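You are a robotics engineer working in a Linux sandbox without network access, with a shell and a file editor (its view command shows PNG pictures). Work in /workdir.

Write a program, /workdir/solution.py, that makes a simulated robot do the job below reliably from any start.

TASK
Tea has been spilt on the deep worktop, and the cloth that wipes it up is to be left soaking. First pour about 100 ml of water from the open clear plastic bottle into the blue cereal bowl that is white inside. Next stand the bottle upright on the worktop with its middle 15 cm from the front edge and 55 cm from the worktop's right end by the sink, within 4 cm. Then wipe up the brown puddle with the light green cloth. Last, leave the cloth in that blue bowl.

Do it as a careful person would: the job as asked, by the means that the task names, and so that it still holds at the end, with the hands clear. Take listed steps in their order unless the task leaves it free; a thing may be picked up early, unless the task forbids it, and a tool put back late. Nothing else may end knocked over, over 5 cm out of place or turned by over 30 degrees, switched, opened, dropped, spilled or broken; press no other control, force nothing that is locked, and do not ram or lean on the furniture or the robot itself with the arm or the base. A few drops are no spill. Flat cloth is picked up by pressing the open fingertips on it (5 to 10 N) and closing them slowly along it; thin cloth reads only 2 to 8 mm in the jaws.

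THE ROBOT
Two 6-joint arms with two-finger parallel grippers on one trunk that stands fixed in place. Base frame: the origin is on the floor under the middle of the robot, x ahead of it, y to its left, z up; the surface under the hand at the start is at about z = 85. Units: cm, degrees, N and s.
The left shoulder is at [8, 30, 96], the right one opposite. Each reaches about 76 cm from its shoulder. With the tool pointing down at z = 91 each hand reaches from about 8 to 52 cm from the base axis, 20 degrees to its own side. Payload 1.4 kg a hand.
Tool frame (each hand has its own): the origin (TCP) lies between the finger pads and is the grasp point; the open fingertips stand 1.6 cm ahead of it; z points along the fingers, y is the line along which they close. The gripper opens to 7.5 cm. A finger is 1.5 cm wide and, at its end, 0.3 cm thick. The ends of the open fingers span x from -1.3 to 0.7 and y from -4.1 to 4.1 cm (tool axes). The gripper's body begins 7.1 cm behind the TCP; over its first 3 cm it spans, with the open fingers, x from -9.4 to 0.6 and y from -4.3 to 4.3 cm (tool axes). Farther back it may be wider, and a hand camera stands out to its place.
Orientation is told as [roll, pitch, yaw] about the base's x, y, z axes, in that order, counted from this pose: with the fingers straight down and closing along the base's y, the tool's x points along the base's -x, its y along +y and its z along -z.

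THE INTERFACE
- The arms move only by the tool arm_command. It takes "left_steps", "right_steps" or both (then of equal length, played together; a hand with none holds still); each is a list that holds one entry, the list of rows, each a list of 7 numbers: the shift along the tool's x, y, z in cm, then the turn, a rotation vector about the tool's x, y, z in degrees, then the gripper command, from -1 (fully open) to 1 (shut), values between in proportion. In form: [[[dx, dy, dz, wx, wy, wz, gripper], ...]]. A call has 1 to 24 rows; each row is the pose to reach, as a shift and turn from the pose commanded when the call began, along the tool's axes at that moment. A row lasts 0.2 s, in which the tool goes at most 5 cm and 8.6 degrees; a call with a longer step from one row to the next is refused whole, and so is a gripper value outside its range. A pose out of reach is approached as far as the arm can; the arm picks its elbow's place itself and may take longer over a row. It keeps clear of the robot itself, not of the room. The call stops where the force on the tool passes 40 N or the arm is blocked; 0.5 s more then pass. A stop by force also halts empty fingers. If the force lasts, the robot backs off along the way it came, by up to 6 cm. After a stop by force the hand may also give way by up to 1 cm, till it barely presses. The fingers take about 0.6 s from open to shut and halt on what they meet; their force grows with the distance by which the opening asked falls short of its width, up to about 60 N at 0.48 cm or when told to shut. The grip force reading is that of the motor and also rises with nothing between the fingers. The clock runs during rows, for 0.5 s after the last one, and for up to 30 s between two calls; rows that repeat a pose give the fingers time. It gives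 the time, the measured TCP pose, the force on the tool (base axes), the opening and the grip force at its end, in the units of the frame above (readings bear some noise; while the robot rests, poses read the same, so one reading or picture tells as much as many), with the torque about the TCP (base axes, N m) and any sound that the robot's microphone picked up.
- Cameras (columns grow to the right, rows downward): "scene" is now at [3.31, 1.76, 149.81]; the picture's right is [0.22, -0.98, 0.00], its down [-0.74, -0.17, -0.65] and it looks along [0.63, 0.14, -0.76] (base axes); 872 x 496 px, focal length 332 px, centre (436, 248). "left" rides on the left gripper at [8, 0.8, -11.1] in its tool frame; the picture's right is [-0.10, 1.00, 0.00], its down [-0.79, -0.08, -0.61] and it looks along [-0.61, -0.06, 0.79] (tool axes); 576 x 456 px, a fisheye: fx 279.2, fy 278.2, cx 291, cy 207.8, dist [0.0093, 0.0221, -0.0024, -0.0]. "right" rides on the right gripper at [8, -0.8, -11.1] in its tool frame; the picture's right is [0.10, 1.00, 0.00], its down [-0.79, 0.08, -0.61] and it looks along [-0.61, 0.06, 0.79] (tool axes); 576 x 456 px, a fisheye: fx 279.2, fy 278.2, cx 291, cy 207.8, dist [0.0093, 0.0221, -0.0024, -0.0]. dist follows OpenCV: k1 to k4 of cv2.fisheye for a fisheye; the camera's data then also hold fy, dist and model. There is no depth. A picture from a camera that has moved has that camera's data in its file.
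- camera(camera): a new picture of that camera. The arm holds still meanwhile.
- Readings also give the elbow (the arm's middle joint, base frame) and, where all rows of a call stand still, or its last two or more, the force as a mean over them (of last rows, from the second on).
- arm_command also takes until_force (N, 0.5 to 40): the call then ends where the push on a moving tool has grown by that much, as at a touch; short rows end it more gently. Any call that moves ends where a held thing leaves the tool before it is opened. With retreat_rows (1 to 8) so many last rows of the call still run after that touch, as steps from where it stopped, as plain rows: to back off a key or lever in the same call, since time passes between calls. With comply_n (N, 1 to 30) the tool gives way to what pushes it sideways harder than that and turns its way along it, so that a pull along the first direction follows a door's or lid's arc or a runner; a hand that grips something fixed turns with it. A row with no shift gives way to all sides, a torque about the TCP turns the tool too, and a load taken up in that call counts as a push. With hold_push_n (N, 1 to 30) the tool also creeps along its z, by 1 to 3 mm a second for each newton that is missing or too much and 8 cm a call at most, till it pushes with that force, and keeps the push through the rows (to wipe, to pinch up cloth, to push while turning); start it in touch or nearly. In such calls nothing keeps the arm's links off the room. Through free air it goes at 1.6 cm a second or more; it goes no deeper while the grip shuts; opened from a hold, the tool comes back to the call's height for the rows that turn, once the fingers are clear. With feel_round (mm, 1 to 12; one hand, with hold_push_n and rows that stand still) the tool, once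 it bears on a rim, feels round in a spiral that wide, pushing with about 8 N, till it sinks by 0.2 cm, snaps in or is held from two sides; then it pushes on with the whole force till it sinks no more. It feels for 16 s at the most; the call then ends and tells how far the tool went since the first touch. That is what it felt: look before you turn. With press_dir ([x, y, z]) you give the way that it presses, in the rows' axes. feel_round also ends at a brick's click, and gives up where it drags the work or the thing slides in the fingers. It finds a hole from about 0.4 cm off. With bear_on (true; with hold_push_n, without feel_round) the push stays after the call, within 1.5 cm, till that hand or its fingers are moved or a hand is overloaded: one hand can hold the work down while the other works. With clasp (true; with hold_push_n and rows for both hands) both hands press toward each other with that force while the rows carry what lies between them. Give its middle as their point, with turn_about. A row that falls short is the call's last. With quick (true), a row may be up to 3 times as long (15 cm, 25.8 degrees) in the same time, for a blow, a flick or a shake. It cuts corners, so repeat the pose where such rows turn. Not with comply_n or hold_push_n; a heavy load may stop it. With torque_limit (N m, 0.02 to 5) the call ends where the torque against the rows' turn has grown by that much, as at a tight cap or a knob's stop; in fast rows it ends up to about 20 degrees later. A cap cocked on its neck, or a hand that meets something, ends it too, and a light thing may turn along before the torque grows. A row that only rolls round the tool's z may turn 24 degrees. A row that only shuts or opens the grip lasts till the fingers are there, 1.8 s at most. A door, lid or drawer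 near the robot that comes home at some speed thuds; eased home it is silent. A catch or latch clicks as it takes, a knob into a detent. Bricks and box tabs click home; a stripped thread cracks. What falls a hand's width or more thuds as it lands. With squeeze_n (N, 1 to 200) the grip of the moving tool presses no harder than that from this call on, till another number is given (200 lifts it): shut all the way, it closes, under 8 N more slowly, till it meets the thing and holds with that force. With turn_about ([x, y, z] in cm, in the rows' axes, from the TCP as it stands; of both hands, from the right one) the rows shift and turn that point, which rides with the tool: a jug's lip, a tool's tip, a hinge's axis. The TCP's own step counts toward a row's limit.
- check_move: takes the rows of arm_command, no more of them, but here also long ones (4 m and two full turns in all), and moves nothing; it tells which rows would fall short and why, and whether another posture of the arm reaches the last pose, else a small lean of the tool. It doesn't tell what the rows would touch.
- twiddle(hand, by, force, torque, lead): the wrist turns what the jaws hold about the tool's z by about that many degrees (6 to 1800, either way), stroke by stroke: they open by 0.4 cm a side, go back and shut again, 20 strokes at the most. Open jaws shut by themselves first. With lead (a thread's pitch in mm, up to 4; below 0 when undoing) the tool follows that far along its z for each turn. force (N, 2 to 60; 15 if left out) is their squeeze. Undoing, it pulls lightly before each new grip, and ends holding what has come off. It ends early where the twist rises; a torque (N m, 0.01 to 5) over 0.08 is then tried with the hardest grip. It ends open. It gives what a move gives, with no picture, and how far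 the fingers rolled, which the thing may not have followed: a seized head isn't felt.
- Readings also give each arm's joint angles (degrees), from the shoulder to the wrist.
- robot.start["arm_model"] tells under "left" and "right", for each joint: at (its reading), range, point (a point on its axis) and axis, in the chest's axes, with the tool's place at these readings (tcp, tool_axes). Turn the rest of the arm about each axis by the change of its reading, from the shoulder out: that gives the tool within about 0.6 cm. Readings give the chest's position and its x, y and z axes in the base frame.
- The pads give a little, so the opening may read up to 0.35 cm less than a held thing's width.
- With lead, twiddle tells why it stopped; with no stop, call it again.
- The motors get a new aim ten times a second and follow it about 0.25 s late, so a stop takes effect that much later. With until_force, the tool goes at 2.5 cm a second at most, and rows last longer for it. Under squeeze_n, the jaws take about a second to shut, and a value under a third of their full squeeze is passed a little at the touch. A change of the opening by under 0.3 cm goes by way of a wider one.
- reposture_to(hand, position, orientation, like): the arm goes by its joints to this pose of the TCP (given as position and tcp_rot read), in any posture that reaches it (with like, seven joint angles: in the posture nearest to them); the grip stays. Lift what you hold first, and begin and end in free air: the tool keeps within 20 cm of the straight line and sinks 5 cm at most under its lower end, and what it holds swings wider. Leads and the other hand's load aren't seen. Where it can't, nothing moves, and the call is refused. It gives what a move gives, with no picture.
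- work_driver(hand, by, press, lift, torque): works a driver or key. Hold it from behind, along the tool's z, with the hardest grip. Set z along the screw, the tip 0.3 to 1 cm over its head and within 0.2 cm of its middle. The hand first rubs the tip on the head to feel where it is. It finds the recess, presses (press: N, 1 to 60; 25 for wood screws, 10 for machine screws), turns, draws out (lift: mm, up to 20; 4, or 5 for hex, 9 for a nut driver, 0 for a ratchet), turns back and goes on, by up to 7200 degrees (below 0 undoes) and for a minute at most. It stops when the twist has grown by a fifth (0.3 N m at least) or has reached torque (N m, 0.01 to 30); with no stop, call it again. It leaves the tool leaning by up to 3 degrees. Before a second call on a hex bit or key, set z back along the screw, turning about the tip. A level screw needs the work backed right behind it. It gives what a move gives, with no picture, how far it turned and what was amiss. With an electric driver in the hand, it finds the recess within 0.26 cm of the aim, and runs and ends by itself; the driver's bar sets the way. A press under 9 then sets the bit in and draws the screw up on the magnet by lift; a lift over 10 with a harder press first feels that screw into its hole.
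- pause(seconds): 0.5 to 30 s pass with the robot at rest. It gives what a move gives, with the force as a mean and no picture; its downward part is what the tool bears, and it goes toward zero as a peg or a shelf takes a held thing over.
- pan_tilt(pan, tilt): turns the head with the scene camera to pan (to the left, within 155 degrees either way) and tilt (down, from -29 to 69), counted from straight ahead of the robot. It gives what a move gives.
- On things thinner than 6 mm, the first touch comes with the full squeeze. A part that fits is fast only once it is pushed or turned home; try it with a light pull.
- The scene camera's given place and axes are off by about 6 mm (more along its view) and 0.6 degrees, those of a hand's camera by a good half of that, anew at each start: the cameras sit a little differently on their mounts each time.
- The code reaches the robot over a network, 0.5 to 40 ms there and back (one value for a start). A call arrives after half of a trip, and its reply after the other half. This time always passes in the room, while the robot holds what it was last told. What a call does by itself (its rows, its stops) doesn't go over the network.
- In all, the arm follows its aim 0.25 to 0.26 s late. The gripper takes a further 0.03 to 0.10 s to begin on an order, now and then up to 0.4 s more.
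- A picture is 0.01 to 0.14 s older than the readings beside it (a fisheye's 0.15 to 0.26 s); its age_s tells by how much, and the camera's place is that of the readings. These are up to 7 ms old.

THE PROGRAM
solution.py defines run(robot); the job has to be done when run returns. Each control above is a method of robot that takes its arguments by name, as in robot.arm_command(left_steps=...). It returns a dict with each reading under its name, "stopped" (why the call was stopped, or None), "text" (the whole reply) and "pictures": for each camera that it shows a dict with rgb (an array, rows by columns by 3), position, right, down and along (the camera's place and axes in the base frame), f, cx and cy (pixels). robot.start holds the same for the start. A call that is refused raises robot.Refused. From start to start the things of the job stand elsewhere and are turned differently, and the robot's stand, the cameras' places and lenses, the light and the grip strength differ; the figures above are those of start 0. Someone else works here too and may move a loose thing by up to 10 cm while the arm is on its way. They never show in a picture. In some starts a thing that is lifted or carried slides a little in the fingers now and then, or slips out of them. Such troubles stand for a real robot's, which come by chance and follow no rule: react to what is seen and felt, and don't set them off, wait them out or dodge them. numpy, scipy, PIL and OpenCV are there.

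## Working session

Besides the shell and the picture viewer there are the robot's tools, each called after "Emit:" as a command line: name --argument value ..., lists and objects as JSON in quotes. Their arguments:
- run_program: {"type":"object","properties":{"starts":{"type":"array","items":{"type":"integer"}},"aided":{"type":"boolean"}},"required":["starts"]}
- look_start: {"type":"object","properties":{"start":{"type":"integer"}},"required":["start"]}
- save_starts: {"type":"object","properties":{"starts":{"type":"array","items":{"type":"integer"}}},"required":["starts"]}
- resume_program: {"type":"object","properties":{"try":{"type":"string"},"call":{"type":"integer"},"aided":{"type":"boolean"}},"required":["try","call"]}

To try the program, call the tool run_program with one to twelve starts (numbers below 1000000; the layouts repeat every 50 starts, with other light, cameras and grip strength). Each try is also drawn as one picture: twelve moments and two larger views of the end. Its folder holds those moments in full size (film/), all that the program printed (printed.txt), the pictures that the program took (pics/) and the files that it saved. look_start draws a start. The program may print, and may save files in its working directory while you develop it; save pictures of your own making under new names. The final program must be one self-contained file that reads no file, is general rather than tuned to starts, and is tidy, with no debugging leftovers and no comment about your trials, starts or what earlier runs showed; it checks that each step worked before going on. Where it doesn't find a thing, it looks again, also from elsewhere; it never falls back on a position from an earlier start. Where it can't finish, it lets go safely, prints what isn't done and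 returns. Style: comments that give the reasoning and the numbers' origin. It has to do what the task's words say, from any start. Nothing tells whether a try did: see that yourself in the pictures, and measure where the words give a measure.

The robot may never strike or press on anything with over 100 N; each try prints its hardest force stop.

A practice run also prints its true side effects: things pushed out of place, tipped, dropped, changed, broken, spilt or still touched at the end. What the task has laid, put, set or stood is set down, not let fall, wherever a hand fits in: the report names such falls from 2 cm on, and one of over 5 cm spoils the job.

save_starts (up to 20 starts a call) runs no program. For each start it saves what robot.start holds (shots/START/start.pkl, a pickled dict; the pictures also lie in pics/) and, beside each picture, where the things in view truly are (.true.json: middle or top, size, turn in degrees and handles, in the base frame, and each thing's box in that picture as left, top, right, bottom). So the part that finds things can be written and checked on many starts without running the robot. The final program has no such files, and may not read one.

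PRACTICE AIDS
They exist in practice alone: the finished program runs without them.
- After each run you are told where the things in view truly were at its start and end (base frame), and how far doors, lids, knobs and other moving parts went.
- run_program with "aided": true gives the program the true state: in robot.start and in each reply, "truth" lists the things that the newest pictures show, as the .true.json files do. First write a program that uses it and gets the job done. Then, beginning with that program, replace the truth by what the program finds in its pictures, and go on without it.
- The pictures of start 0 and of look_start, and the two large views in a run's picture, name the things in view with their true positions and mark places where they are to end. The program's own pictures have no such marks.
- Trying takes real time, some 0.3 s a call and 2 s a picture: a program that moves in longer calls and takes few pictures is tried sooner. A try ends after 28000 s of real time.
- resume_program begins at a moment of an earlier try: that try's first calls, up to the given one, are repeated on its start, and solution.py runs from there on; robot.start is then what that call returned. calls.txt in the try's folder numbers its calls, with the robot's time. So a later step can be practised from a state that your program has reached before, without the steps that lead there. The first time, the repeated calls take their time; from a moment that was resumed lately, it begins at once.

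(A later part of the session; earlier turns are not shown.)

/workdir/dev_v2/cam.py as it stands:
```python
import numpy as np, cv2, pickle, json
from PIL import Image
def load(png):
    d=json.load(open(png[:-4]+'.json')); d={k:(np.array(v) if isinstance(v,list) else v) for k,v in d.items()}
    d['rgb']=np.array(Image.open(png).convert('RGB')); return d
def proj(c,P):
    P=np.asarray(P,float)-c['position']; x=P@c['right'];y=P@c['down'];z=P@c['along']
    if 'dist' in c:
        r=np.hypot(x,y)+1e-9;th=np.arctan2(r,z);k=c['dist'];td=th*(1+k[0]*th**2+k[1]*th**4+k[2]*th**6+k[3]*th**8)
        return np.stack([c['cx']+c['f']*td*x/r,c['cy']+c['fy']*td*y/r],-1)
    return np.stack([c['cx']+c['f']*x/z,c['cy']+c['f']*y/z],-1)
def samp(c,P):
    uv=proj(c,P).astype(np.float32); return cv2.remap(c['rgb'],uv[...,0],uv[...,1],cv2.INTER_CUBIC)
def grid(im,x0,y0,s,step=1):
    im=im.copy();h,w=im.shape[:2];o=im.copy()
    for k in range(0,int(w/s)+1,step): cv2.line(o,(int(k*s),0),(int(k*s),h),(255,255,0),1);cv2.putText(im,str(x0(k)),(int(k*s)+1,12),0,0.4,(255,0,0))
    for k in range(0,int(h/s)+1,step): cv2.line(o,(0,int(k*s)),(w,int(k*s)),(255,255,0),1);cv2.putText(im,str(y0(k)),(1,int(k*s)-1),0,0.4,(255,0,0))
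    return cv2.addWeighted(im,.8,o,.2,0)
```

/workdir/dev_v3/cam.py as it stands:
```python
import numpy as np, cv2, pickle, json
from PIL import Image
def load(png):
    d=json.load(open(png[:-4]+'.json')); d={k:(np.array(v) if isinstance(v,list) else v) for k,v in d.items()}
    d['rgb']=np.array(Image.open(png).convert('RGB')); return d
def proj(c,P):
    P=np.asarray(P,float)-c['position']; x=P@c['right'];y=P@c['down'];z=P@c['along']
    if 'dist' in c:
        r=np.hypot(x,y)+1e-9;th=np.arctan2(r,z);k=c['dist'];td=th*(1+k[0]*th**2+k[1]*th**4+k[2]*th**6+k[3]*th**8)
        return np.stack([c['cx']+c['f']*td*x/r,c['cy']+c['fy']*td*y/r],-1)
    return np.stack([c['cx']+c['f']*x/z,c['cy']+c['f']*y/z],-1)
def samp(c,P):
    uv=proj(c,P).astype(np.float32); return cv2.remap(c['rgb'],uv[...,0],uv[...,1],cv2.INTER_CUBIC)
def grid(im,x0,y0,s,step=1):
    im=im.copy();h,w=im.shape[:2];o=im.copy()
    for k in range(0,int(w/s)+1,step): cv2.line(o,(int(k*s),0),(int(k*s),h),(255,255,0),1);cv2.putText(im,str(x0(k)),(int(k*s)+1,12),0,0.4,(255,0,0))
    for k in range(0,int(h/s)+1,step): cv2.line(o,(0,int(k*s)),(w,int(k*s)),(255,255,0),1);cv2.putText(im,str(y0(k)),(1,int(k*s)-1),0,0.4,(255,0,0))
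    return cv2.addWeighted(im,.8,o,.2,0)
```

View /workdir/pics/v.png

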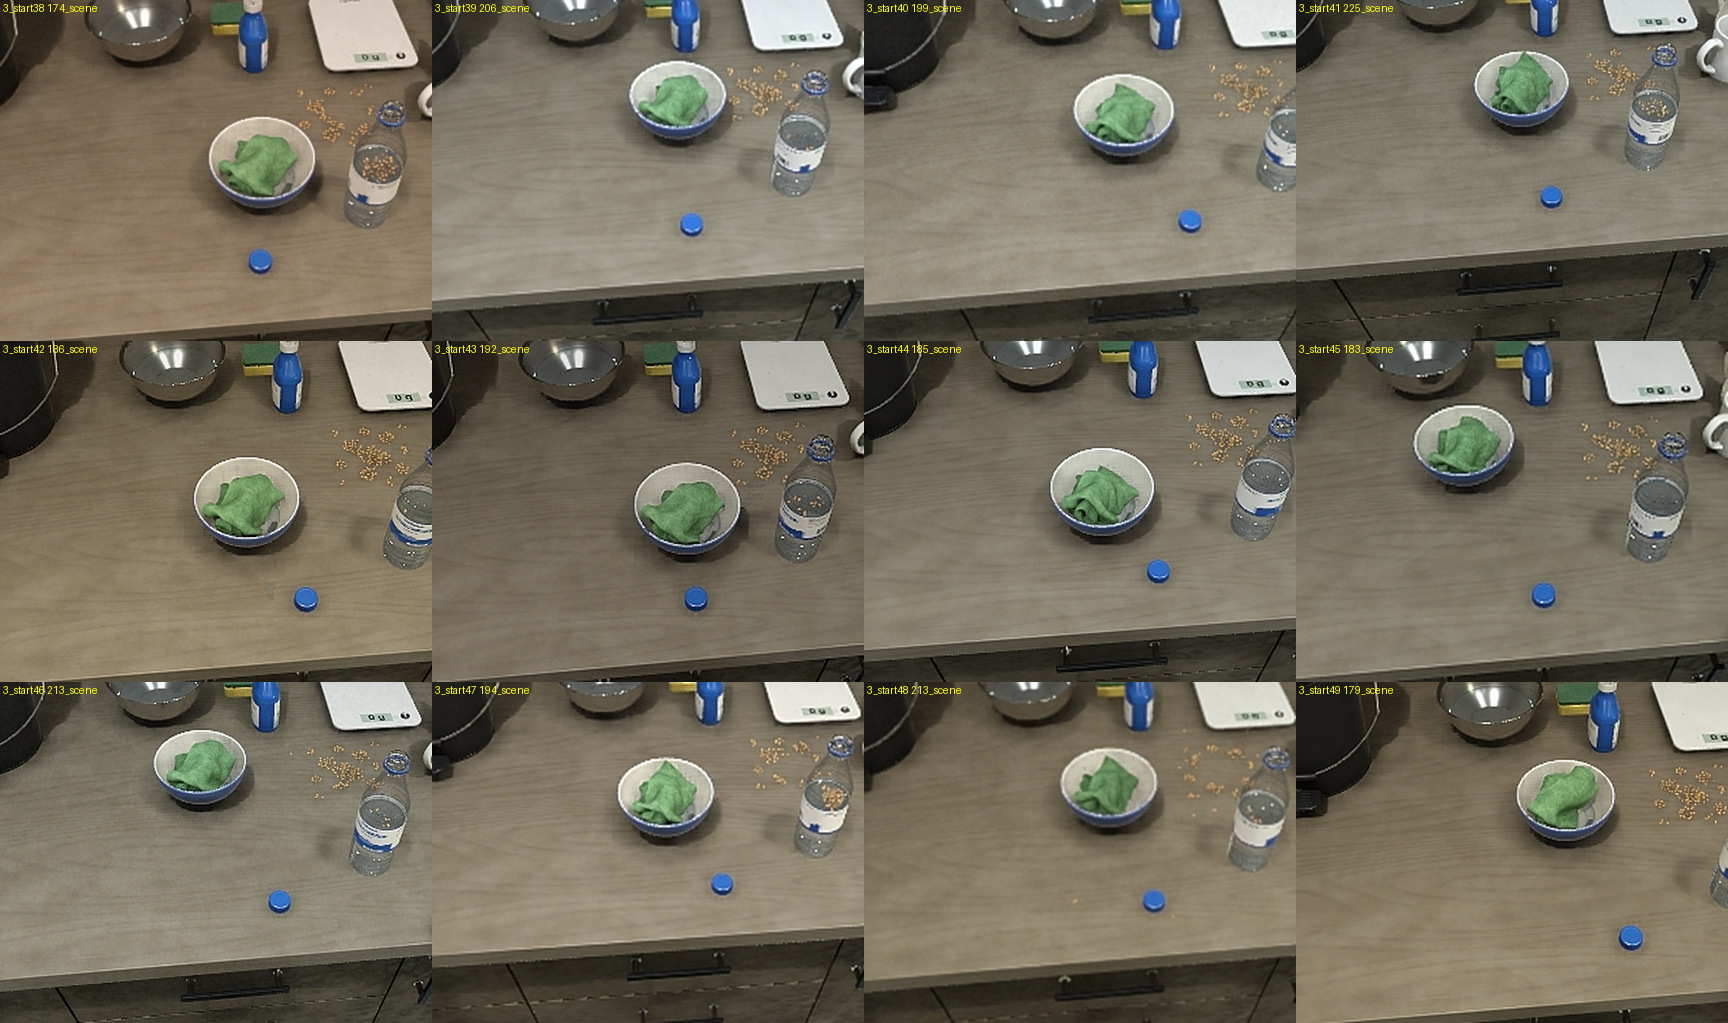

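```bash
cd /workdir && for s in 39 41 46 48 49; do echo "== $s"; cat runs/023_start$s/printed.txt | cut -c1-250; done; cat dev/show.py
```

```text
== 39
Setback: the bottle is not in the jaws.
Done, with 104 ml in the bowl.
== 41
Done, with 100 ml in the bowl.
== 46
Setback: stopped in row 8 (left hand): the held thing left the tool; the commanded pose is now the measured one.
Done, with 100 ml in the bowl.
== 48
Setback: stopped in row 7 (right hand): the held thing left the tool; the commanded pose is now the measured one.
Done, with 102 ml in the bowl.
== 49
Setback: stopped in row 7 (left hand): the held thing left the tool; the commanded pose is now the measured one.
Done, with 95 ml in the bowl.
import sys,glob;sys.path.insert(0,'/workdir/dev')
from mont import *
from cam import *
def tile(f,centre=(57,10,87),half=24,size=(432,342)):
    c=load(f); im=Image.fromarray(c['rgb'])
    if 'scene' in f:
        u,v=proj(c,centre); s=c['f']*half/np.linalg.norm(np.array(centre)-c['position'])
        im=im.crop((int(u-s),int(v-s*.79),int(u+s),int(v+s*.79)))
    else: im=im.rotate(180)
    im=im.resize(size,Image.LANCZOS); ImageDraw.Draw(im).text((3,2),f.split('/')[-3][-9:]+' '+f.split('/')[-1][:-4],fill=(255,255,0)); return np.array(im)
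if __name__=='__main__':
    # show.py x,y half cols files...
    xy=[float(a) for a in sys.argv[1].split(',')]; cols=int(sys.argv[3]); w=min(1728//cols,576)
    mont([tile(f,(xy+[87])[:3],float(sys.argv[2]),(w,int(w*.79))) for f in sys.argv[4:]],'/workdir/pics/v.png',cols)
```

View /workdir/runs/023_start48/film.png

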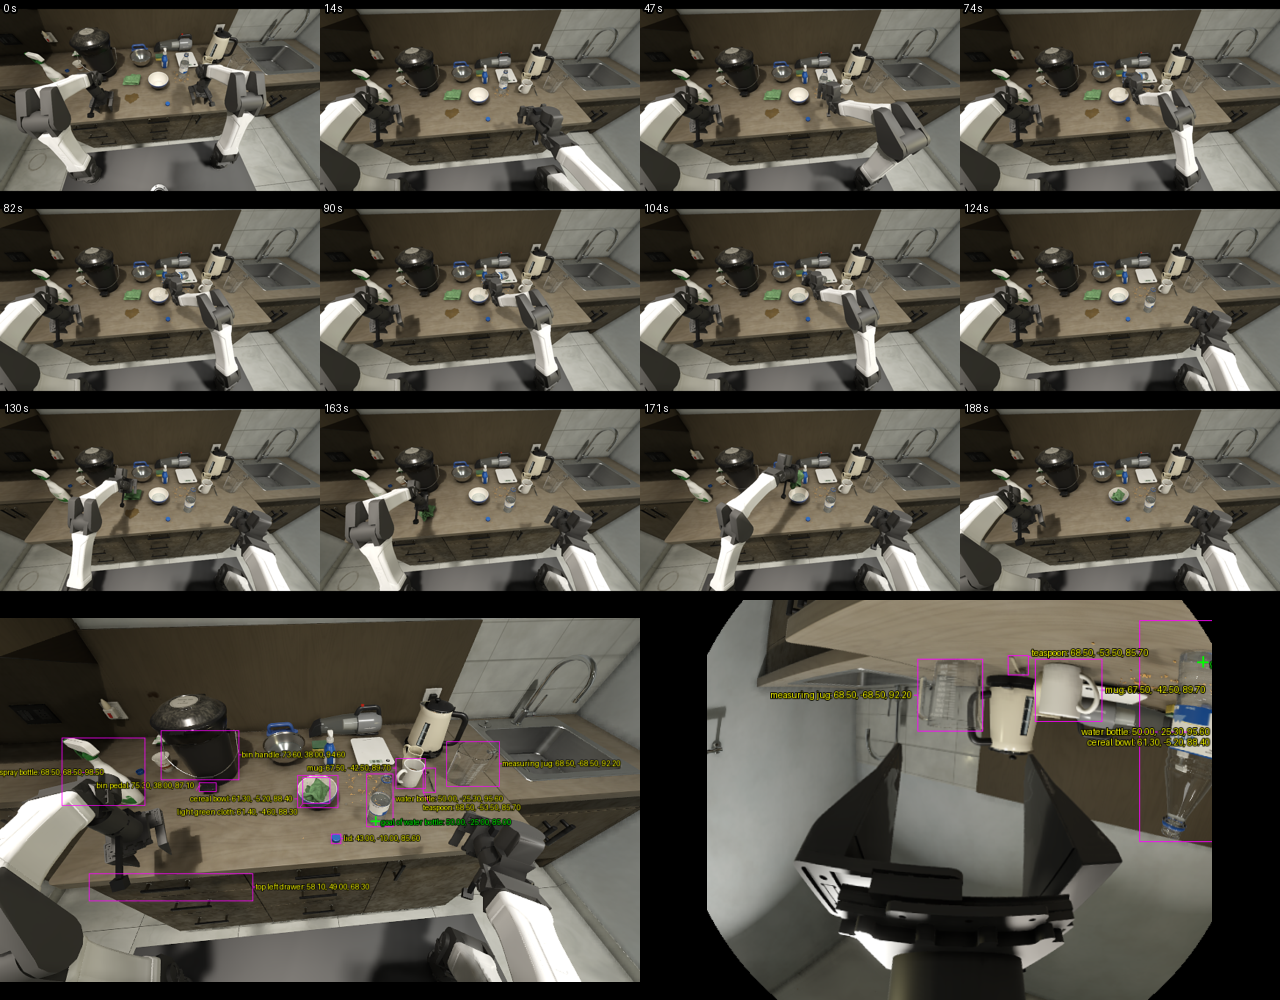

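```bash
cd /workdir && head -60 runs/023_start48/calls.txt | cut -c1-220; grep -n -i "left the tool" runs/023_start4[689]/calls.txt runs/023_start39/calls.txt | cut -c1-250; ls runs/023_start48/pics | grep scene.png | tr '\n' ' '
```

```text
1 1.0 s arm_command
2 2.0 s arm_command
3 4.3 s arm_command
4 5.6 s arm_command
5 7.0 s pan_tilt
6 7.0 s camera
7 8.4 s pan_tilt
8 8.4 s camera
9 9.8 s pan_tilt
10 9.8 s camera
11 11.3 s pan_tilt
12 11.3 s camera
13 11.9 s camera
14 14.2 s pan_tilt
15 14.3 s camera
16 14.3 s camera
17 16.1 s arm_command
18 16.1 s camera
19 17.2 s pause
20 17.2 s camera
21 19.2 s arm_command
22 20.0 s reposture_to
23 21.0 s pause
24 21.0 s camera
25 22.4 s arm_command
26 23.1 s reposture_to
27 24.2 s pause
28 24.2 s camera
29 25.8 s arm_command
30 26.9 s arm_command
31 27.9 s pause
32 27.9 s camera
33 29.6 s arm_command
34 30.9 s arm_command
35 31.9 s pause
36 32.0 s camera
37 34.4 s arm_command
38 35.1 s reposture_to
39 35.8 s reposture_to
40 38.4 s arm_command
41 40.9 s arm_command
42 43.7 s arm_command
43 43.7 s camera
44 43.8 s camera
45 46.5 s arm_command
46 46.6 s camera
47 47.6 s pause
48 47.6 s camera
49 49.6 s arm_command
50 50.7 s pause
51 50.7 s camera
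52 52.1 s arm_command
53 53.1 s pause
54 53.1 s camera
55 54.7 s arm_command
56 55.5 s reposture_to
57 56.6 s arm_command
58 57.6 s pause
59 57.6 s camera
60 59.2 s arm_command
000_scene.png 007_scene.png 009_scene.png 011_scene.png 013_scene.png 014_scene.png 016_scene.png 017_scene.png 019_scene.png 048_scene.png 049_scene.png 051_scene.png 073_scene.png 079_scene.png 082_scene.png 085_scene.png 088_scene.png 091_scene.png 094_scene.png 097_scene.png 100_scene.png 103_scene.png 106_scene.png 109_scene.png 112_scene.png 115_scene.png 118_scene.png 121_scene.png 124_scene.png 127_scene.png 130_scene.png 133_scene.png 136_scene.png 139_scene.png 142_scene.png 145_scene.png 148_scene.png 151_scene.png 154_scene.png 157_scene.png 161_scene.png 179_scene.png 180_scene.png 181_scene.png 182_scene.png 187_scene.png 199_scene.png 200_scene.png 202_scene.png 204_scene.png 206_scene.png 212_scene.png 213_scene.png 
```

```bash
cd /workdir && ls runs/023_start48/pics | grep png | sed -n 1,50p | tr '\n' ' '; echo; ls runs/023_start39/pics | grep png | sed -n 1,50p | tr '\n' ' '; echo; for s in 46 49; do echo; ls runs/023_start$s/pics | grep png | tail -45 | tr '\n' ' '; done; P=runs/023_start48/pics; python3 dev/show.py 56,-18 24 3 $P/019_scene.png $P/048_scene.png $P/051_scene.png $P/073_scene.png $P/161_scene.png $P/180_scene.png
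```

```text
000_left.png 000_right.png 000_scene.png 007_scene.png 009_scene.png 011_scene.png 013_scene.png 014_scene.png 016_scene.png 017_scene.png 019_scene.png 021_right.png 025_right.png 030_right.png 035_right.png 039_right.png 048_scene.png 049_scene.png 051_scene.png 053_right.png 056_right.png 060_right.png 066_right.png 070_right.png 073_scene.png 078_right.png 079_scene.png 082_scene.png 083_right.png 085_scene.png 086_right.png 088_scene.png 089_right.png 091_scene.png 092_right.png 094_scene.png 095_right.png 097_scene.png 098_right.png 100_scene.png 101_right.png 103_scene.png 104_right.png 106_scene.png 107_right.png 109_scene.png 110_right.png 112_scene.png 113_right.png 115_scene.png 
000_left.png 000_right.png 000_scene.png 007_scene.png 009_scene.png 011_scene.png 013_scene.png 014_scene.png 016_scene.png 017_scene.png 019_scene.png 021_right.png 025_right.png 030_right.png 035_right.png 040_right.png 046_scene.png 047_scene.png 049_scene.png 051_right.png 055_right.png 060_right.png 065_right.png 070_right.png 072_scene.png 077_right.png 078_scene.png 081_scene.png 082_right.png 084_scene.png 085_right.png 087_scene.png 088_right.png 090_scene.png 091_right.png 093_scene.png 094_right.png 096_scene.png 097_right.png 099_scene.png 100_right.png 102_scene.png 103_right.png 105_scene.png 106_right.png 108_scene.png 109_right.png 111_scene.png 112_right.png 114_scene.png 

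086_right.png 088_scene.png 089_right.png 091_scene.png 092_right.png 094_scene.png 095_right.png 097_scene.png 098_right.png 100_scene.png 101_right.png 103_scene.png 104_right.png 106_scene.png 107_right.png 109_scene.png 110_right.png 112_scene.png 113_right.png 115_scene.png 116_right.png 118_scene.png 119_right.png 121_scene.png 122_right.png 128_scene.png 129_right.png 148_right.png 154_right.png 165_scene.png 166_scene.png 167_scene.png 168_scene.png 171_left.png 174_scene.png 184_scene.png 185_scene.png 187_scene.png 199_scene.png 200_scene.png 202_scene.png 204_scene.png 206_scene.png 212_scene.png 213_scene.png 
074_right.png 076_scene.png 077_right.png 079_scene.png 080_right.png 082_scene.png 083_right.png 085_scene.png 086_right.png 088_scene.png 089_right.png 091_scene.png 092_right.png 094_scene.png 095_right.png 097_scene.png 098_right.png 100_scene.png 101_right.png 103_scene.png 104_right.png 106_scene.png 107_right.png 109_scene.png 110_right.png 113_scene.png 114_right.png 119_right.png 122_right.png 131_scene.png 132_scene.png 133_scene.png 134_scene.png 137_left.png 140_scene.png 150_scene.png 151_scene.png 153_scene.png 165_scene.png 166_scene.png 168_scene.png 170_scene.png 172_scene.png 178_scene.png 179_scene.png 
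```

View /workdir/pics/v.png

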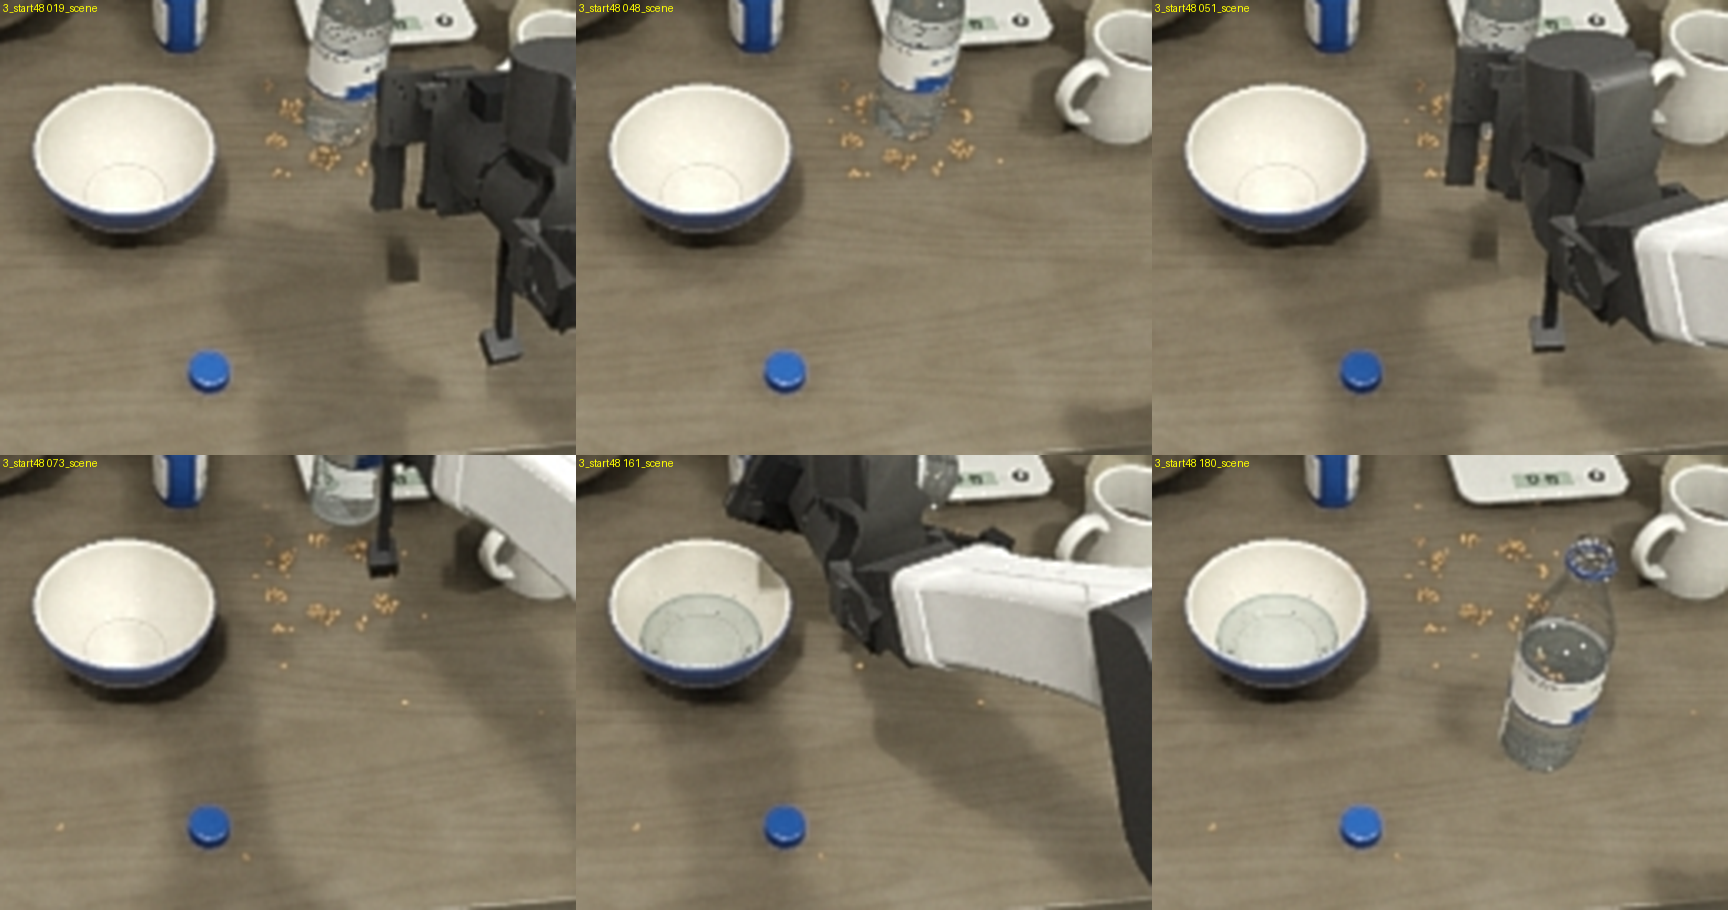

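```bash
cd /workdir && wc solution.py && sed -n 1,420p solution.py
```

```text
 1214  7413 58941 solution.py
"""Pours 100 ml of water into the blue bowl, stands the bottle on its place, wipes up the tea
and leaves the cloth soaking in the bowl.

The head camera finds the things and judges each result. The right hand works the bottle and the
left hand the cloth; each first learns from its own camera how far it truly is from its readings.
Units are cm, degrees, N, s and ml; places are in the base frame.
"""
from collections import namedtuple
from itertools import cycle

import cv2
import numpy as np
from scipy.optimize import least_squares
from scipy.spatial import KDTree
from scipy.spatial.transform import Rotation

# From the task.
TOP = 85.0
DOSE = 100.0
FROM_FRONT, FROM_END = 15.0, 55.0

# The bottle as measured, heights from its foot: a white label with a blue band at its lower edge
# and a blue line at its upper edge, and a blue ring on the neck. It holds about 420 ml.
BOTTLE_R = 3.2
LABEL_LOW, LABEL_HIGH = 6.0, 11.1
RING_Z, RING_R = 19.8, 1.5
BOTTLE_WEIGHT = 4.3

# The bowl as measured: its rim and its flat floor, from which the wall rises at 45 degrees.
RIM_R, RIM_Z = 7.5, 6.8
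FLOOR_R, FLOOR_Z = 3.6, 0.95

# Half the thickness of the folded cloth.
CLOTH_Z = 1.3

UP = np.array([0.0, 0.0, 1.0])
FINGERS_DOWN = np.diag([-1.0, 1.0, -1.0])


class Setback(Exception):
    """A step did not work. The hand lets go safely and the step begins again."""


# ---------------------------------------------------------------------------------------------
# Geometry
# ---------------------------------------------------------------------------------------------

def length(v):
    return np.linalg.norm(v, axis=-1)


def unit(v):
    return v / np.linalg.norm(v, axis=-1, keepdims=True)


def gaps(places, others):
    """How far each place is from the nearest of the others."""
    return KDTree(others).query(places)[0]


def turn(vector):
    """The matrix of a rotation vector given in degrees."""
    return cv2.Rodrigues(np.radians(np.asarray(vector, float)))[0]


def turn_vector(matrix):
    return np.degrees(Rotation.from_matrix(matrix).as_rotvec())


def heading(yaw):
    return turn(yaw * UP)[:, 0]


def tool_axes(yaw, lean):
    """Fingers that close level and lean from straight down (0) toward the heading (90)."""
    return turn(yaw * UP) @ turn([0, -lean, 0]) @ FINGERS_DOWN


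def mesh(*axes):
    return np.stack(np.meshgrid(*axes, indexing="ij"), -1).reshape(-1, len(axes))


def above(place, height=0.0):
    """The points that lie so high over these places of the worktop."""
    place = np.asarray(place, float)
    return np.stack(np.broadcast_arrays(place[..., 0], place[..., 1], TOP + height), -1)


def circles(centre, radius, height, angles):
    """Points on level circles, one row for each centre, radius or height given."""
    spokes = np.column_stack([np.cos(angles), np.sin(angles)])
    places = np.asarray(centre)[..., None, :2] + np.asarray(radius)[..., None, None] * spokes
    return above(places, np.asarray(height)[..., None])


def search(score, guess, spread, samples=200, rounds=7):
    """Maximises a score of many rows at once by sampling ever closer round the best tenth."""
    rng = np.random.default_rng(0)
    best = mean = np.array(guess, float)
    cov = np.diag(np.square(spread))
    for _ in range(rounds):
        rows = rng.multivariate_normal(mean, cov, samples)
        rows[0] = best
        values = score(rows)
        elite = rows[np.argsort(-values)[:samples // 10]]
        best, mean, cov = elite[0], elite.mean(0), 0.9 * np.cov(elite.T) + 0.15 * cov
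    return best, values.max()


# ---------------------------------------------------------------------------------------------
# Pictures
# ---------------------------------------------------------------------------------------------

class View:
    """A picture with its camera. Colours are taken relative to the worktop's own, which removes
    the cast of lamp and camera, and as logarithms, so that exposure drops out of differences."""

    def __init__(self, picture, cast=None):
        self.position = np.array(picture["position"], float)
        axes = np.column_stack([picture["right"], picture["down"], picture["along"]])
        self.axes = Rotation.from_matrix(axes).as_matrix()
        self.focal = np.array([picture["f"], picture.get("fy", picture["f"])])
        self.centre = np.array([picture["cx"], picture["cy"]]) - 0.5
        self.dist = picture.get("dist")
        self.rgb = cv2.GaussianBlur(np.asarray(picture["rgb"], np.float32), (0, 0), 0.6)
        self.cast = self.worktop_colour() if cast is None else cast
        self.rgb /= self.cast
        # The added 10 grey levels keep the grain of dark parts from counting as colour.
        self.red, green, blue = cv2.split(np.log(self.rgb + 10))
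        self.light = np.minimum(np.minimum(self.red, green), blue)
        # The tint is about -0.5 for tea, 0 for the worktop, 0.27 for white and over 0.6 for blue.
        self.tint = blue - self.red
        self.blue = np.clip((self.tint - 0.3) / 0.7, 0, 1)
        self.green = green - np.maximum(self.red, blue)

    def worktop_colour(self):
        """Most of the strip just ahead of the resting hands is bare; the dark parts are fingers."""
        strip = above(mesh(np.arange(42, 58), np.arange(-50, 50)))
        colours = self.sample(self.rgb, strip[self.shows(strip)])
        colours = colours[colours[:, 1] > 0.6 * np.median(colours[:, 1])]
        return np.median(colours / colours[:, 1:2], 0)

    def remount(self, mount):
        """Turns (first three numbers) and shifts (last three) the camera along its own axes."""
        self.position = self.position + self.axes @ mount[3:]
        self.axes = self.axes @ turn(mount[:3])
        return self

    def pixels(self, points):
        v = (points - self.position) @ self.axes
        if self.dist is None:
            return self.centre + self.focal * v[..., :2] / np.maximum(v[..., 2:], 1e-3)
        off_axis = length(v[..., :2]) + 1e-9
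        angle = np.arctan2(off_axis, v[..., 2])
        bent = angle * np.polyval([*self.dist[::-1], 1], angle ** 2)
        return self.centre + self.focal * v[..., :2] * (bent / off_axis)[..., None]

    def shows(self, points):
        pixels = self.pixels(points)
        return ((pixels >= 0) & (pixels < self.rgb.shape[1::-1])).all(-1)

    def sample(self, image, points):
        pixels = self.pixels(points).astype(np.float32)
        values = cv2.remap(image, pixels.reshape(-1, pixels.shape[-2], 2), None, cv2.INTER_LINEAR,
                           borderMode=cv2.BORDER_REPLICATE)
        return values.reshape(pixels.shape[:-1] + image.shape[2:])

    def rays(self, pixels):
        """For the head camera, whose lens does not distort."""
        flat = (np.reshape(pixels, (-1, 2)) - self.centre) / self.focal
        return unit(np.column_stack([flat, np.ones(len(flat))]) @ self.axes.T)


def hits(origin, rays, height):
    return origin + rays * (TOP + height - origin[2]) / rays[:, 2:]


def head_mount(views):
    """How the head camera truly sits: the mount for which features seen at several pans and
    tilts fall on the same places. They are taken to be 3 cm high, as most things here are low."""
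    sift = cv2.SIFT_create(1500, contrastThreshold=0.02)
    greys = [np.clip(16 * np.sqrt(v.rgb[..., 1]), 0, 255).astype(np.uint8) for v in views]
    features = [(v, *sift.detectAndCompute(grey, None)) for v, grey in zip(views, greys)]
    pairs = []
    for i, (a, keys_a, marks_a) in enumerate(features):
        for b, keys_b, marks_b in features[:i]:
            matches = [m for m, second in cv2.BFMatcher().knnMatch(marks_a, marks_b, k=2)
                       if m.distance < 0.8 * second.distance]
            rays_a = a.rays([keys_a[m.queryIdx].pt for m in matches])
            rays_b = b.rays([keys_b[m.trainIdx].pt for m in matches])
            points = hits(a.position, rays_a, 3)
            # A true match lies on the worktop, and within four times the stated 0.6 degrees.
            good = ((length(unit(points - b.position) - rays_b) < 0.04) & (rays_a[:, 2] < 0)
                    & (points[:, 0] > 42) & (points[:, 0] < 120))
            pairs.append((a, b, rays_a[good] @ a.axes, rays_b[good] @ b.axes))

    def misfit(mount):
        turned, parts = turn(mount[:3]), [0.1 * mount[:3], 0.15 * mount[3:]]
        for a, b, own_a, own_b in pairs:
            points = hits(a.position + a.axes @ mount[3:], own_a @ (a.axes @ turned).T, 3)
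            seen = unit(points - b.position - b.axes @ mount[3:])
            parts.append(np.degrees(seen - own_b @ (b.axes @ turned).T).ravel())
        return np.concatenate(parts)

    return least_squares(misfit, np.zeros(6), loss="cauchy", f_scale=0.1).x


def hand_mount(view, tcp, axes):
    """How a hand camera truly sits: the shift that puts the open fingers' edges on their dark
    outline. Each edge is given by its two ends and its outward direction, in tool axes."""
    edges = [((0.5, 4.15, 1.2), (0.5, 4.6, -1.2), (0, 1, 0)),
             ((0.5, 4.7, -1.5), (0.5, 6.2, -5), (0, 1, 0.4)),
             ((-1, 3.75, 1), (-3.2, 3.75, -2), (0, -1, 0)),
             ((0.5, 3.85, 1.45), (0.5, 4.05, 1.45), (0, 0, 1.5))]
    points = np.vstack([np.linspace(a, b, 10) * [1, k, 1] for a, b, _ in edges for k in (-1, 1)])
    out = np.vstack([np.tile(n, (10, 1)) * [1, k, 1] for _, _, n in edges for k in (-1, 1)])

    def contrast(shifts, step):
        outer, inner = (view.sample(view.red, tcp + (points + d * out - shifts[:, None]) @ axes.T)
                        for d in (step, -step))
        return np.tanh(3 * (outer - inner)).mean(1)

    shift, _ = search(lambda rows: contrast(rows, 0.2), np.zeros(3), [0.35] * 3, 300, 4)
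    shift, _ = search(lambda rows: contrast(rows, 0.05), shift, [0.15] * 3, 200, 6)
    return np.r_[0, 0, 0, view.axes.T @ axes @ shift]


def find_bottle_place(view):
    """The bottle's place, measured from the worktop's front edge and right end. Each is a line
    with bare worktop on one side and something darker on the other."""
    level = np.median(view.sample(view.light, above(mesh(np.arange(42, 58), np.arange(-70, 0)))))

    def edge(line, inward):
        def at(image, d):
            return view.sample(image, line + d * inward)
        step = np.clip((at(view.light, 0.6) - at(view.light, -0.6)) / 0.4, 0, 1.5)
        for d in (0.8, 2, 5):
            step *= (abs(at(view.light, d) - level) < 0.3) & (abs(at(view.tint, d)) < 0.12)
        return (step * view.shows(line)).mean(-1)

    # The robot faces the worktop roughly squarely, and stands within reach of it.
    fronts = mesh(np.arange(20, 55, 0.25), np.arange(-10, 10.1, 0.5))
    along = np.arange(-75.0, 10)[:, None]
    scores = [edge(above([x, 0]) + along * heading(yaw + 90), heading(yaw)) for x, yaw in fronts]
    x, yaw = fronts[np.argmax(scores)]
    back, left = heading(yaw), heading(yaw + 90)
    # Only the front 17 cm of the end stand free: behind that the sink's worktop joins on.
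    corners = above([x, 0]) + np.arange(-110, -62, 0.25)[:, None] * left
    ends = edge(corners[:, None] + np.arange(4, 15, 0.5)[:, None] * back, left)
    if max(scores) < 0.3 or ends.max() < 0.5:
        return None
    corner = np.median(corners[ends > 0.9 * ends.max()], 0)
    return (corner + FROM_FRONT * back + FROM_END * left)[:2]


def find_bowl(view, near=None):
    """The bowl's middle: a circle of the rim's size that is white within and darker without.
    Where it is only sought near a known place, half of it may be hidden."""
    angles = np.linspace(0, 2 * np.pi, 72, endpoint=False)

    def light(centres, radius, every=1):
        return view.sample(view.light, circles(centres, radius, RIM_Z, angles[::every]))

    # The bowl is sought wherever both hands reach, and three quarters of its rim have to show.
    places, least = mesh(np.arange(30.0, 90), np.arange(-40.0, 35)), 0.75
    if near is not None:
        places, least = places[length(places - near) < 1.2], 0.5
    inside = np.minimum(light(places, RIM_R - 1.1, 3), light(places, RIM_R - 3.6, 3) + 0.2)
    scores = np.clip((inside - light(places, RIM_R + 0.9, 3)) / 0.5, -1, 1).mean(1)
    if scores.max() < least:
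        return None
    fit, _ = search(lambda c: np.tanh(light(c, c[:, 2] - 0.25) - light(c, c[:, 2] + 0.25)).mean(1),
                    [*places[scores.argmax()], RIM_R], [0.4, 0.4, 0.1], 100, 8)
    return fit[:2]


def set_on_rim(view, bowl):
    """Shifts a hand camera, whose place is known to a centimetre, till it sees the rim where that is."""
    angles = np.linspace(0, 2 * np.pi, 72, endpoint=False)

    def contrast(shifts):
        inner, outer = (view.sample(view.light, circles(bowl, RIM_R + d, RIM_Z, angles) - shifts[:, None])
                        for d in (-0.3, 0.3))
        return np.clip(2 * (inner - outer), 0, 1).mean(1) - 0.03 * length(shifts) ** 2

    view.position = view.position + search(contrast, np.zeros(3), [0.7] * 3, 400)[0]
    return view


def far_wall(view, bowl, depths):
    """Points of the bowl's inner wall, a row for each depth of water. The flatter the view, the
    more of the way round is hidden behind the near rim."""
    away = unit(above(bowl) - view.position)
    angles = np.arctan2(away[1], away[0]) + 2 * np.arcsin(away[2]) * np.linspace(-1, 1, 60)
    return circles(bowl, FLOOR_R + depths, FLOOR_Z + depths, angles)


def water_in(view, bowl):
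    """The water in the bowl, from how far up the wall its edge stands; 0 if under 23 ml show.
    Water is 5 to 25 % darker than the dry wall. Only the middling half of the way round counts,
    which leaves out the stream, the fingers and their shadows."""
    depths, grey = np.arange(0.5, 3, 0.02), np.log(view.rgb.mean(-1) + 10)
    wet, dry = (view.sample(grey, far_wall(view, bowl, depths + d)) for d in (-0.2, 0.2))
    steps = np.sort((dry - wet) * (dry - wet < 0.4))[:, 12:42].mean(1)
    if steps.max() < 0.04:
        return 0.0
    # Between floor and edge the water fills a cut cone.
    return np.pi / 3 * ((FLOOR_R + depths[steps.argmax()]) ** 3 - FLOOR_R ** 3)


def bottle_surface(view, feet, axes):
    """A function that samples a picture on many supposed bottles at once, by height and by the
    way round from the side facing the camera (0) to the outline (-1, 1)."""
    toward = view.position - feet
    toward -= axes * (toward * axes).sum(-1, keepdims=True)
    to_outline = np.arccos(np.minimum(BOTTLE_R / length(toward), 1))[:, None]
    front = unit(toward)
    side = np.cross(axes, front)

    def sample(image, height, way_round, radius=BOTTLE_R):
        height, way_round, radius = map(np.ravel, np.broadcast_arrays(height, way_round, radius))
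        angle = (to_outline * way_round)[..., None]
        spokes = np.cos(angle) * front[:, None] + np.sin(angle) * side[:, None]
        return view.sample(image, feet[:, None] + height[:, None] * axes[:, None]
                           + radius[:, None] * spokes)

    return sample


def bottle_likeness(view, places):
    """0 to 1 for a bottle standing at each place: it needs ring, label, band and grey body."""
    on = bottle_surface(view, above(places), np.tile(UP, (len(places), 1)))
    arc, low = np.linspace(-0.7, 0.7, 7), [[1.5], [3], [4.5]]

    def share(step, full):
        return np.clip(step / full, -0.3, 1).mean(1)

    def grey(*where):
        return np.clip(1.5 - abs(on(view.tint, *where) - 0.27) / 0.14, 0, 1).mean(1)

    ring = share(np.minimum(on(view.tint, RING_Z, 1.6 * arc, RING_R), 1)
                 - np.maximum(on(view.tint, RING_Z - 0.5, 1.6 * arc, RING_R + 0.8), 0.27), 0.3)
    label = share(np.maximum(on(view.light, 10.2, arc), on(view.light, 8.6, arc))
                  - np.maximum(on(view.light, 4.5, arc), on(view.light, 16.5, 0.6 * arc)), 0.4)
    band = share(on(view.tint, LABEL_LOW + 0.3, arc)
                 - np.maximum(on(view.tint, LABEL_LOW - 1, arc), 0.2), 0.2)
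    body = grey(low + [[12.5], [15.5]], arc) - 0.5 * grey(low, [-1, 1], BOTTLE_R + 1)
    return np.prod(np.clip([ring, label, band, body], 0, 1), 0) ** 0.25


def find_bottle(view):
    """The standing bottle's middle. Every blue spot in the picture is tried as its neck ring."""
    spots = hits(view.position, view.rays(np.argwhere(view.blue > 0.25)[:, ::-1]), RING_Z)[:, :2]
    # Only those about the right hand's reach count.
    spots = spots[(abs(spots - [60, -15]) < [35, 50]).all(1)]
    if not len(spots):
        return None
    spots = np.unique(np.round(spots / 1.5), axis=0) * 1.5
    around = np.arange(-2, 2.1, 0.5)
    places = np.unique((spots[:, None] + mesh(around, around)).reshape(-1, 2), axis=0)
    place, score = search(lambda rows: bottle_likeness(view, rows),
                          places[bottle_likeness(view, places).argmax()], [0.3, 0.3], 60, 4)
    # Other blue things lack one of the four marks or more, which keeps their product low.
    return place if score > 0.36 else None


def label_match(view, feet, axes, step):
    """How well the label's band, top line and two sides show as edges, probed a step apart."""
    on = bottle_surface(view, feet, axes)
    arc, heights = np.linspace(-0.8, 0.8, 11), np.linspace(LABEL_LOW + 0.3, LABEL_HIGH - 0.3, 9)

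    def differs(here, there):
        return np.tanh(1.5 * length(np.log((on(view.rgb, *here) + 10) / (on(view.rgb, *there) + 10))))

    band, below = LABEL_LOW + min(step, 0.22), LABEL_LOW - step
    low = np.tanh(3 * (np.maximum(on(view.tint, band, arc), 0.3) - np.maximum(on(view.tint, below, arc), 0.3)))
    line, paper = LABEL_HIGH - 0.08, LABEL_HIGH - 0.17 - step
    darkest = np.min([on(view.red, line + d * step, arc) for d in (-0.4, 0, 0.4)], 0)
    high = (np.tanh(3 * (on(view.red, paper, arc) - darkest))
            * np.clip(0.6 + 4 * (on(view.tint, line, arc) - on(view.tint, paper - 0.2, arc)), 0.3, 1))
    sides = sum(differs((heights, k, BOTTLE_R - step), (heights, k, BOTTLE_R + step)) for k in (-1, 1))
    return (low.mean(1) + high.mean(1) + sides.mean(1) / 2) / 3


def fit_label(view, foot, axis, held=False):
    """The bottle's foot and axis in a hand camera's view, some cm from those expected. A held
    bottle can slide along its axis, but hardly in any other way."""
    middle = (LABEL_LOW + LABEL_HIGH) / 2
    sight = foot + middle * axis - view.position
    side = unit(np.cross(axis, sight))
    ahead = np.cross(side, axis)

    def poses(rows):
        """A row holds the shifts sideways, up and along the sight, and the two leans."""
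        axes = unit(axis + rows[:, 3:4] * side + rows[:, 4:5] * ahead)
        sights = (sight + rows[:, :1] * side + rows[:, 1:2] * axis) * (1 + rows[:, 2:3] / length(sight))
        return view.position + sights - middle * axes, axes

    def fine_match(rows):
        step = max(1.5 * length(sight) / view.focal[0], 0.1)
        return label_match(view, *poses(rows), step) - (20 if held else 1) * length(rows[:, 3:]) ** 2

    wide, tall, deep = (0.4, 4.6, 1.5) if held else (3.2, 6.4, 2.4)
    coarse = mesh(np.arange(-wide, wide + 0.1, 0.4), np.arange(-tall, tall + 0.1, 0.2), np.linspace(-deep, deep, 5),
                  [0] if held else [-0.04, 0.04], [0])
    guesses = coarse[np.argsort(-label_match(view, *poses(coarse), 0.27))[:3]]
    best, score = max((search(fine_match, guess, [0.2, 0.1, 0.5, 0.03, 0.03], 200, 8) for guess in guesses),
                      key=lambda fit: fit[1])
    feet, axes = poses(best[None])
    # Band, line and sides each give up to a third, so a chance fit to one of them does not pass.
    return (feet[0], axes[0]) if score > 0.6 else None


# The part of the worktop that the left hand works on, in cells about as large as a pixel.
CELL = 0.25
GROUND = np.stack(np.meshgrid(np.arange(25, 95, CELL), np.arange(-40, 50, CELL), indexing="ij"), -1)


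def largest_patch(mask, least_area):
    """The places of the cells in the mask's largest patch; None if that is too small."""
```

```bash
cd /workdir && A=runs/023_start39/pics; B=runs/023_start46/pics; C=runs/023_start49/pics; python3 dev/show.py 56,-2 32 4 $A/019_scene.png $A/040_right.png $A/046_scene.png $A/072_scene.png $B/168_scene.png $B/174_scene.png $B/184_scene.png $B/199_scene.png $C/134_scene.png $C/140_scene.png $C/150_scene.png $C/165_scene.png; sed -n 34,46p runs/023_start39/calls.txt; echo; tail -62 runs/023_start46/calls.txt | head -30; echo;  tail -62 runs/023_start49/calls.txt | head -30
```

```text
34 31.7 s arm_command
35 32.7 s pause
36 32.7 s camera
37 33.5 s reposture_to
38 35.0 s arm_command
39 37.5 s arm_command
40 39.9 s arm_command
41 39.9 s camera
42 40.0 s camera
43 42.5 s arm_command
44 42.6 s camera
45 43.6 s pause
46 43.6 s camera

134 83.6 s reposture_to
135 84.5 s reposture_to
136 85.3 s reposture_to
137 86.1 s reposture_to
138 87.0 s reposture_to
139 88.0 s pause
140 88.0 s camera
141 88.9 s reposture_to
142 89.7 s reposture_to
143 90.5 s reposture_to
144 91.6 s pause
145 91.6 s camera
146 92.5 s reposture_to
147 93.2 s reposture_to
148 94.0 s reposture_to
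149 95.6 s arm_command
150 96.3 s arm_command
151 97.7 s arm_command
152 100.0 s arm_command
153 102.0 s arm_command
154 102.0 s camera
155 102.1 s camera
156 102.2 s camera
157 102.2 s camera
158 105.0 s arm_command
159 106.0 s pause
160 106.1 s camera
161 108.4 s arm_command
162 108.4 s camera
163 109.7 s arm_command

103 61.5 s pause
104 61.5 s camera
105 61.6 s camera
106 63.0 s arm_command
107 66.0 s pause
108 66.0 s camera
109 66.0 s camera
110 69.3 s arm_command
111 72.6 s arm_command
112 73.6 s pause
113 73.6 s camera
114 75.5 s arm_command
115 76.5 s pause
116 76.5 s camera
117 78.2 s arm_command
118 79.7 s arm_command
119 80.4 s arm_command
120 81.7 s arm_command
121 83.7 s arm_command
122 85.2 s arm_command
123 85.2 s camera
124 85.2 s camera
125 85.3 s camera
126 85.3 s camera
127 88.1 s arm_command
128 89.1 s pause
129 89.1 s camera
130 91.4 s arm_command
131 91.4 s camera
132 92.6 s arm_command
```

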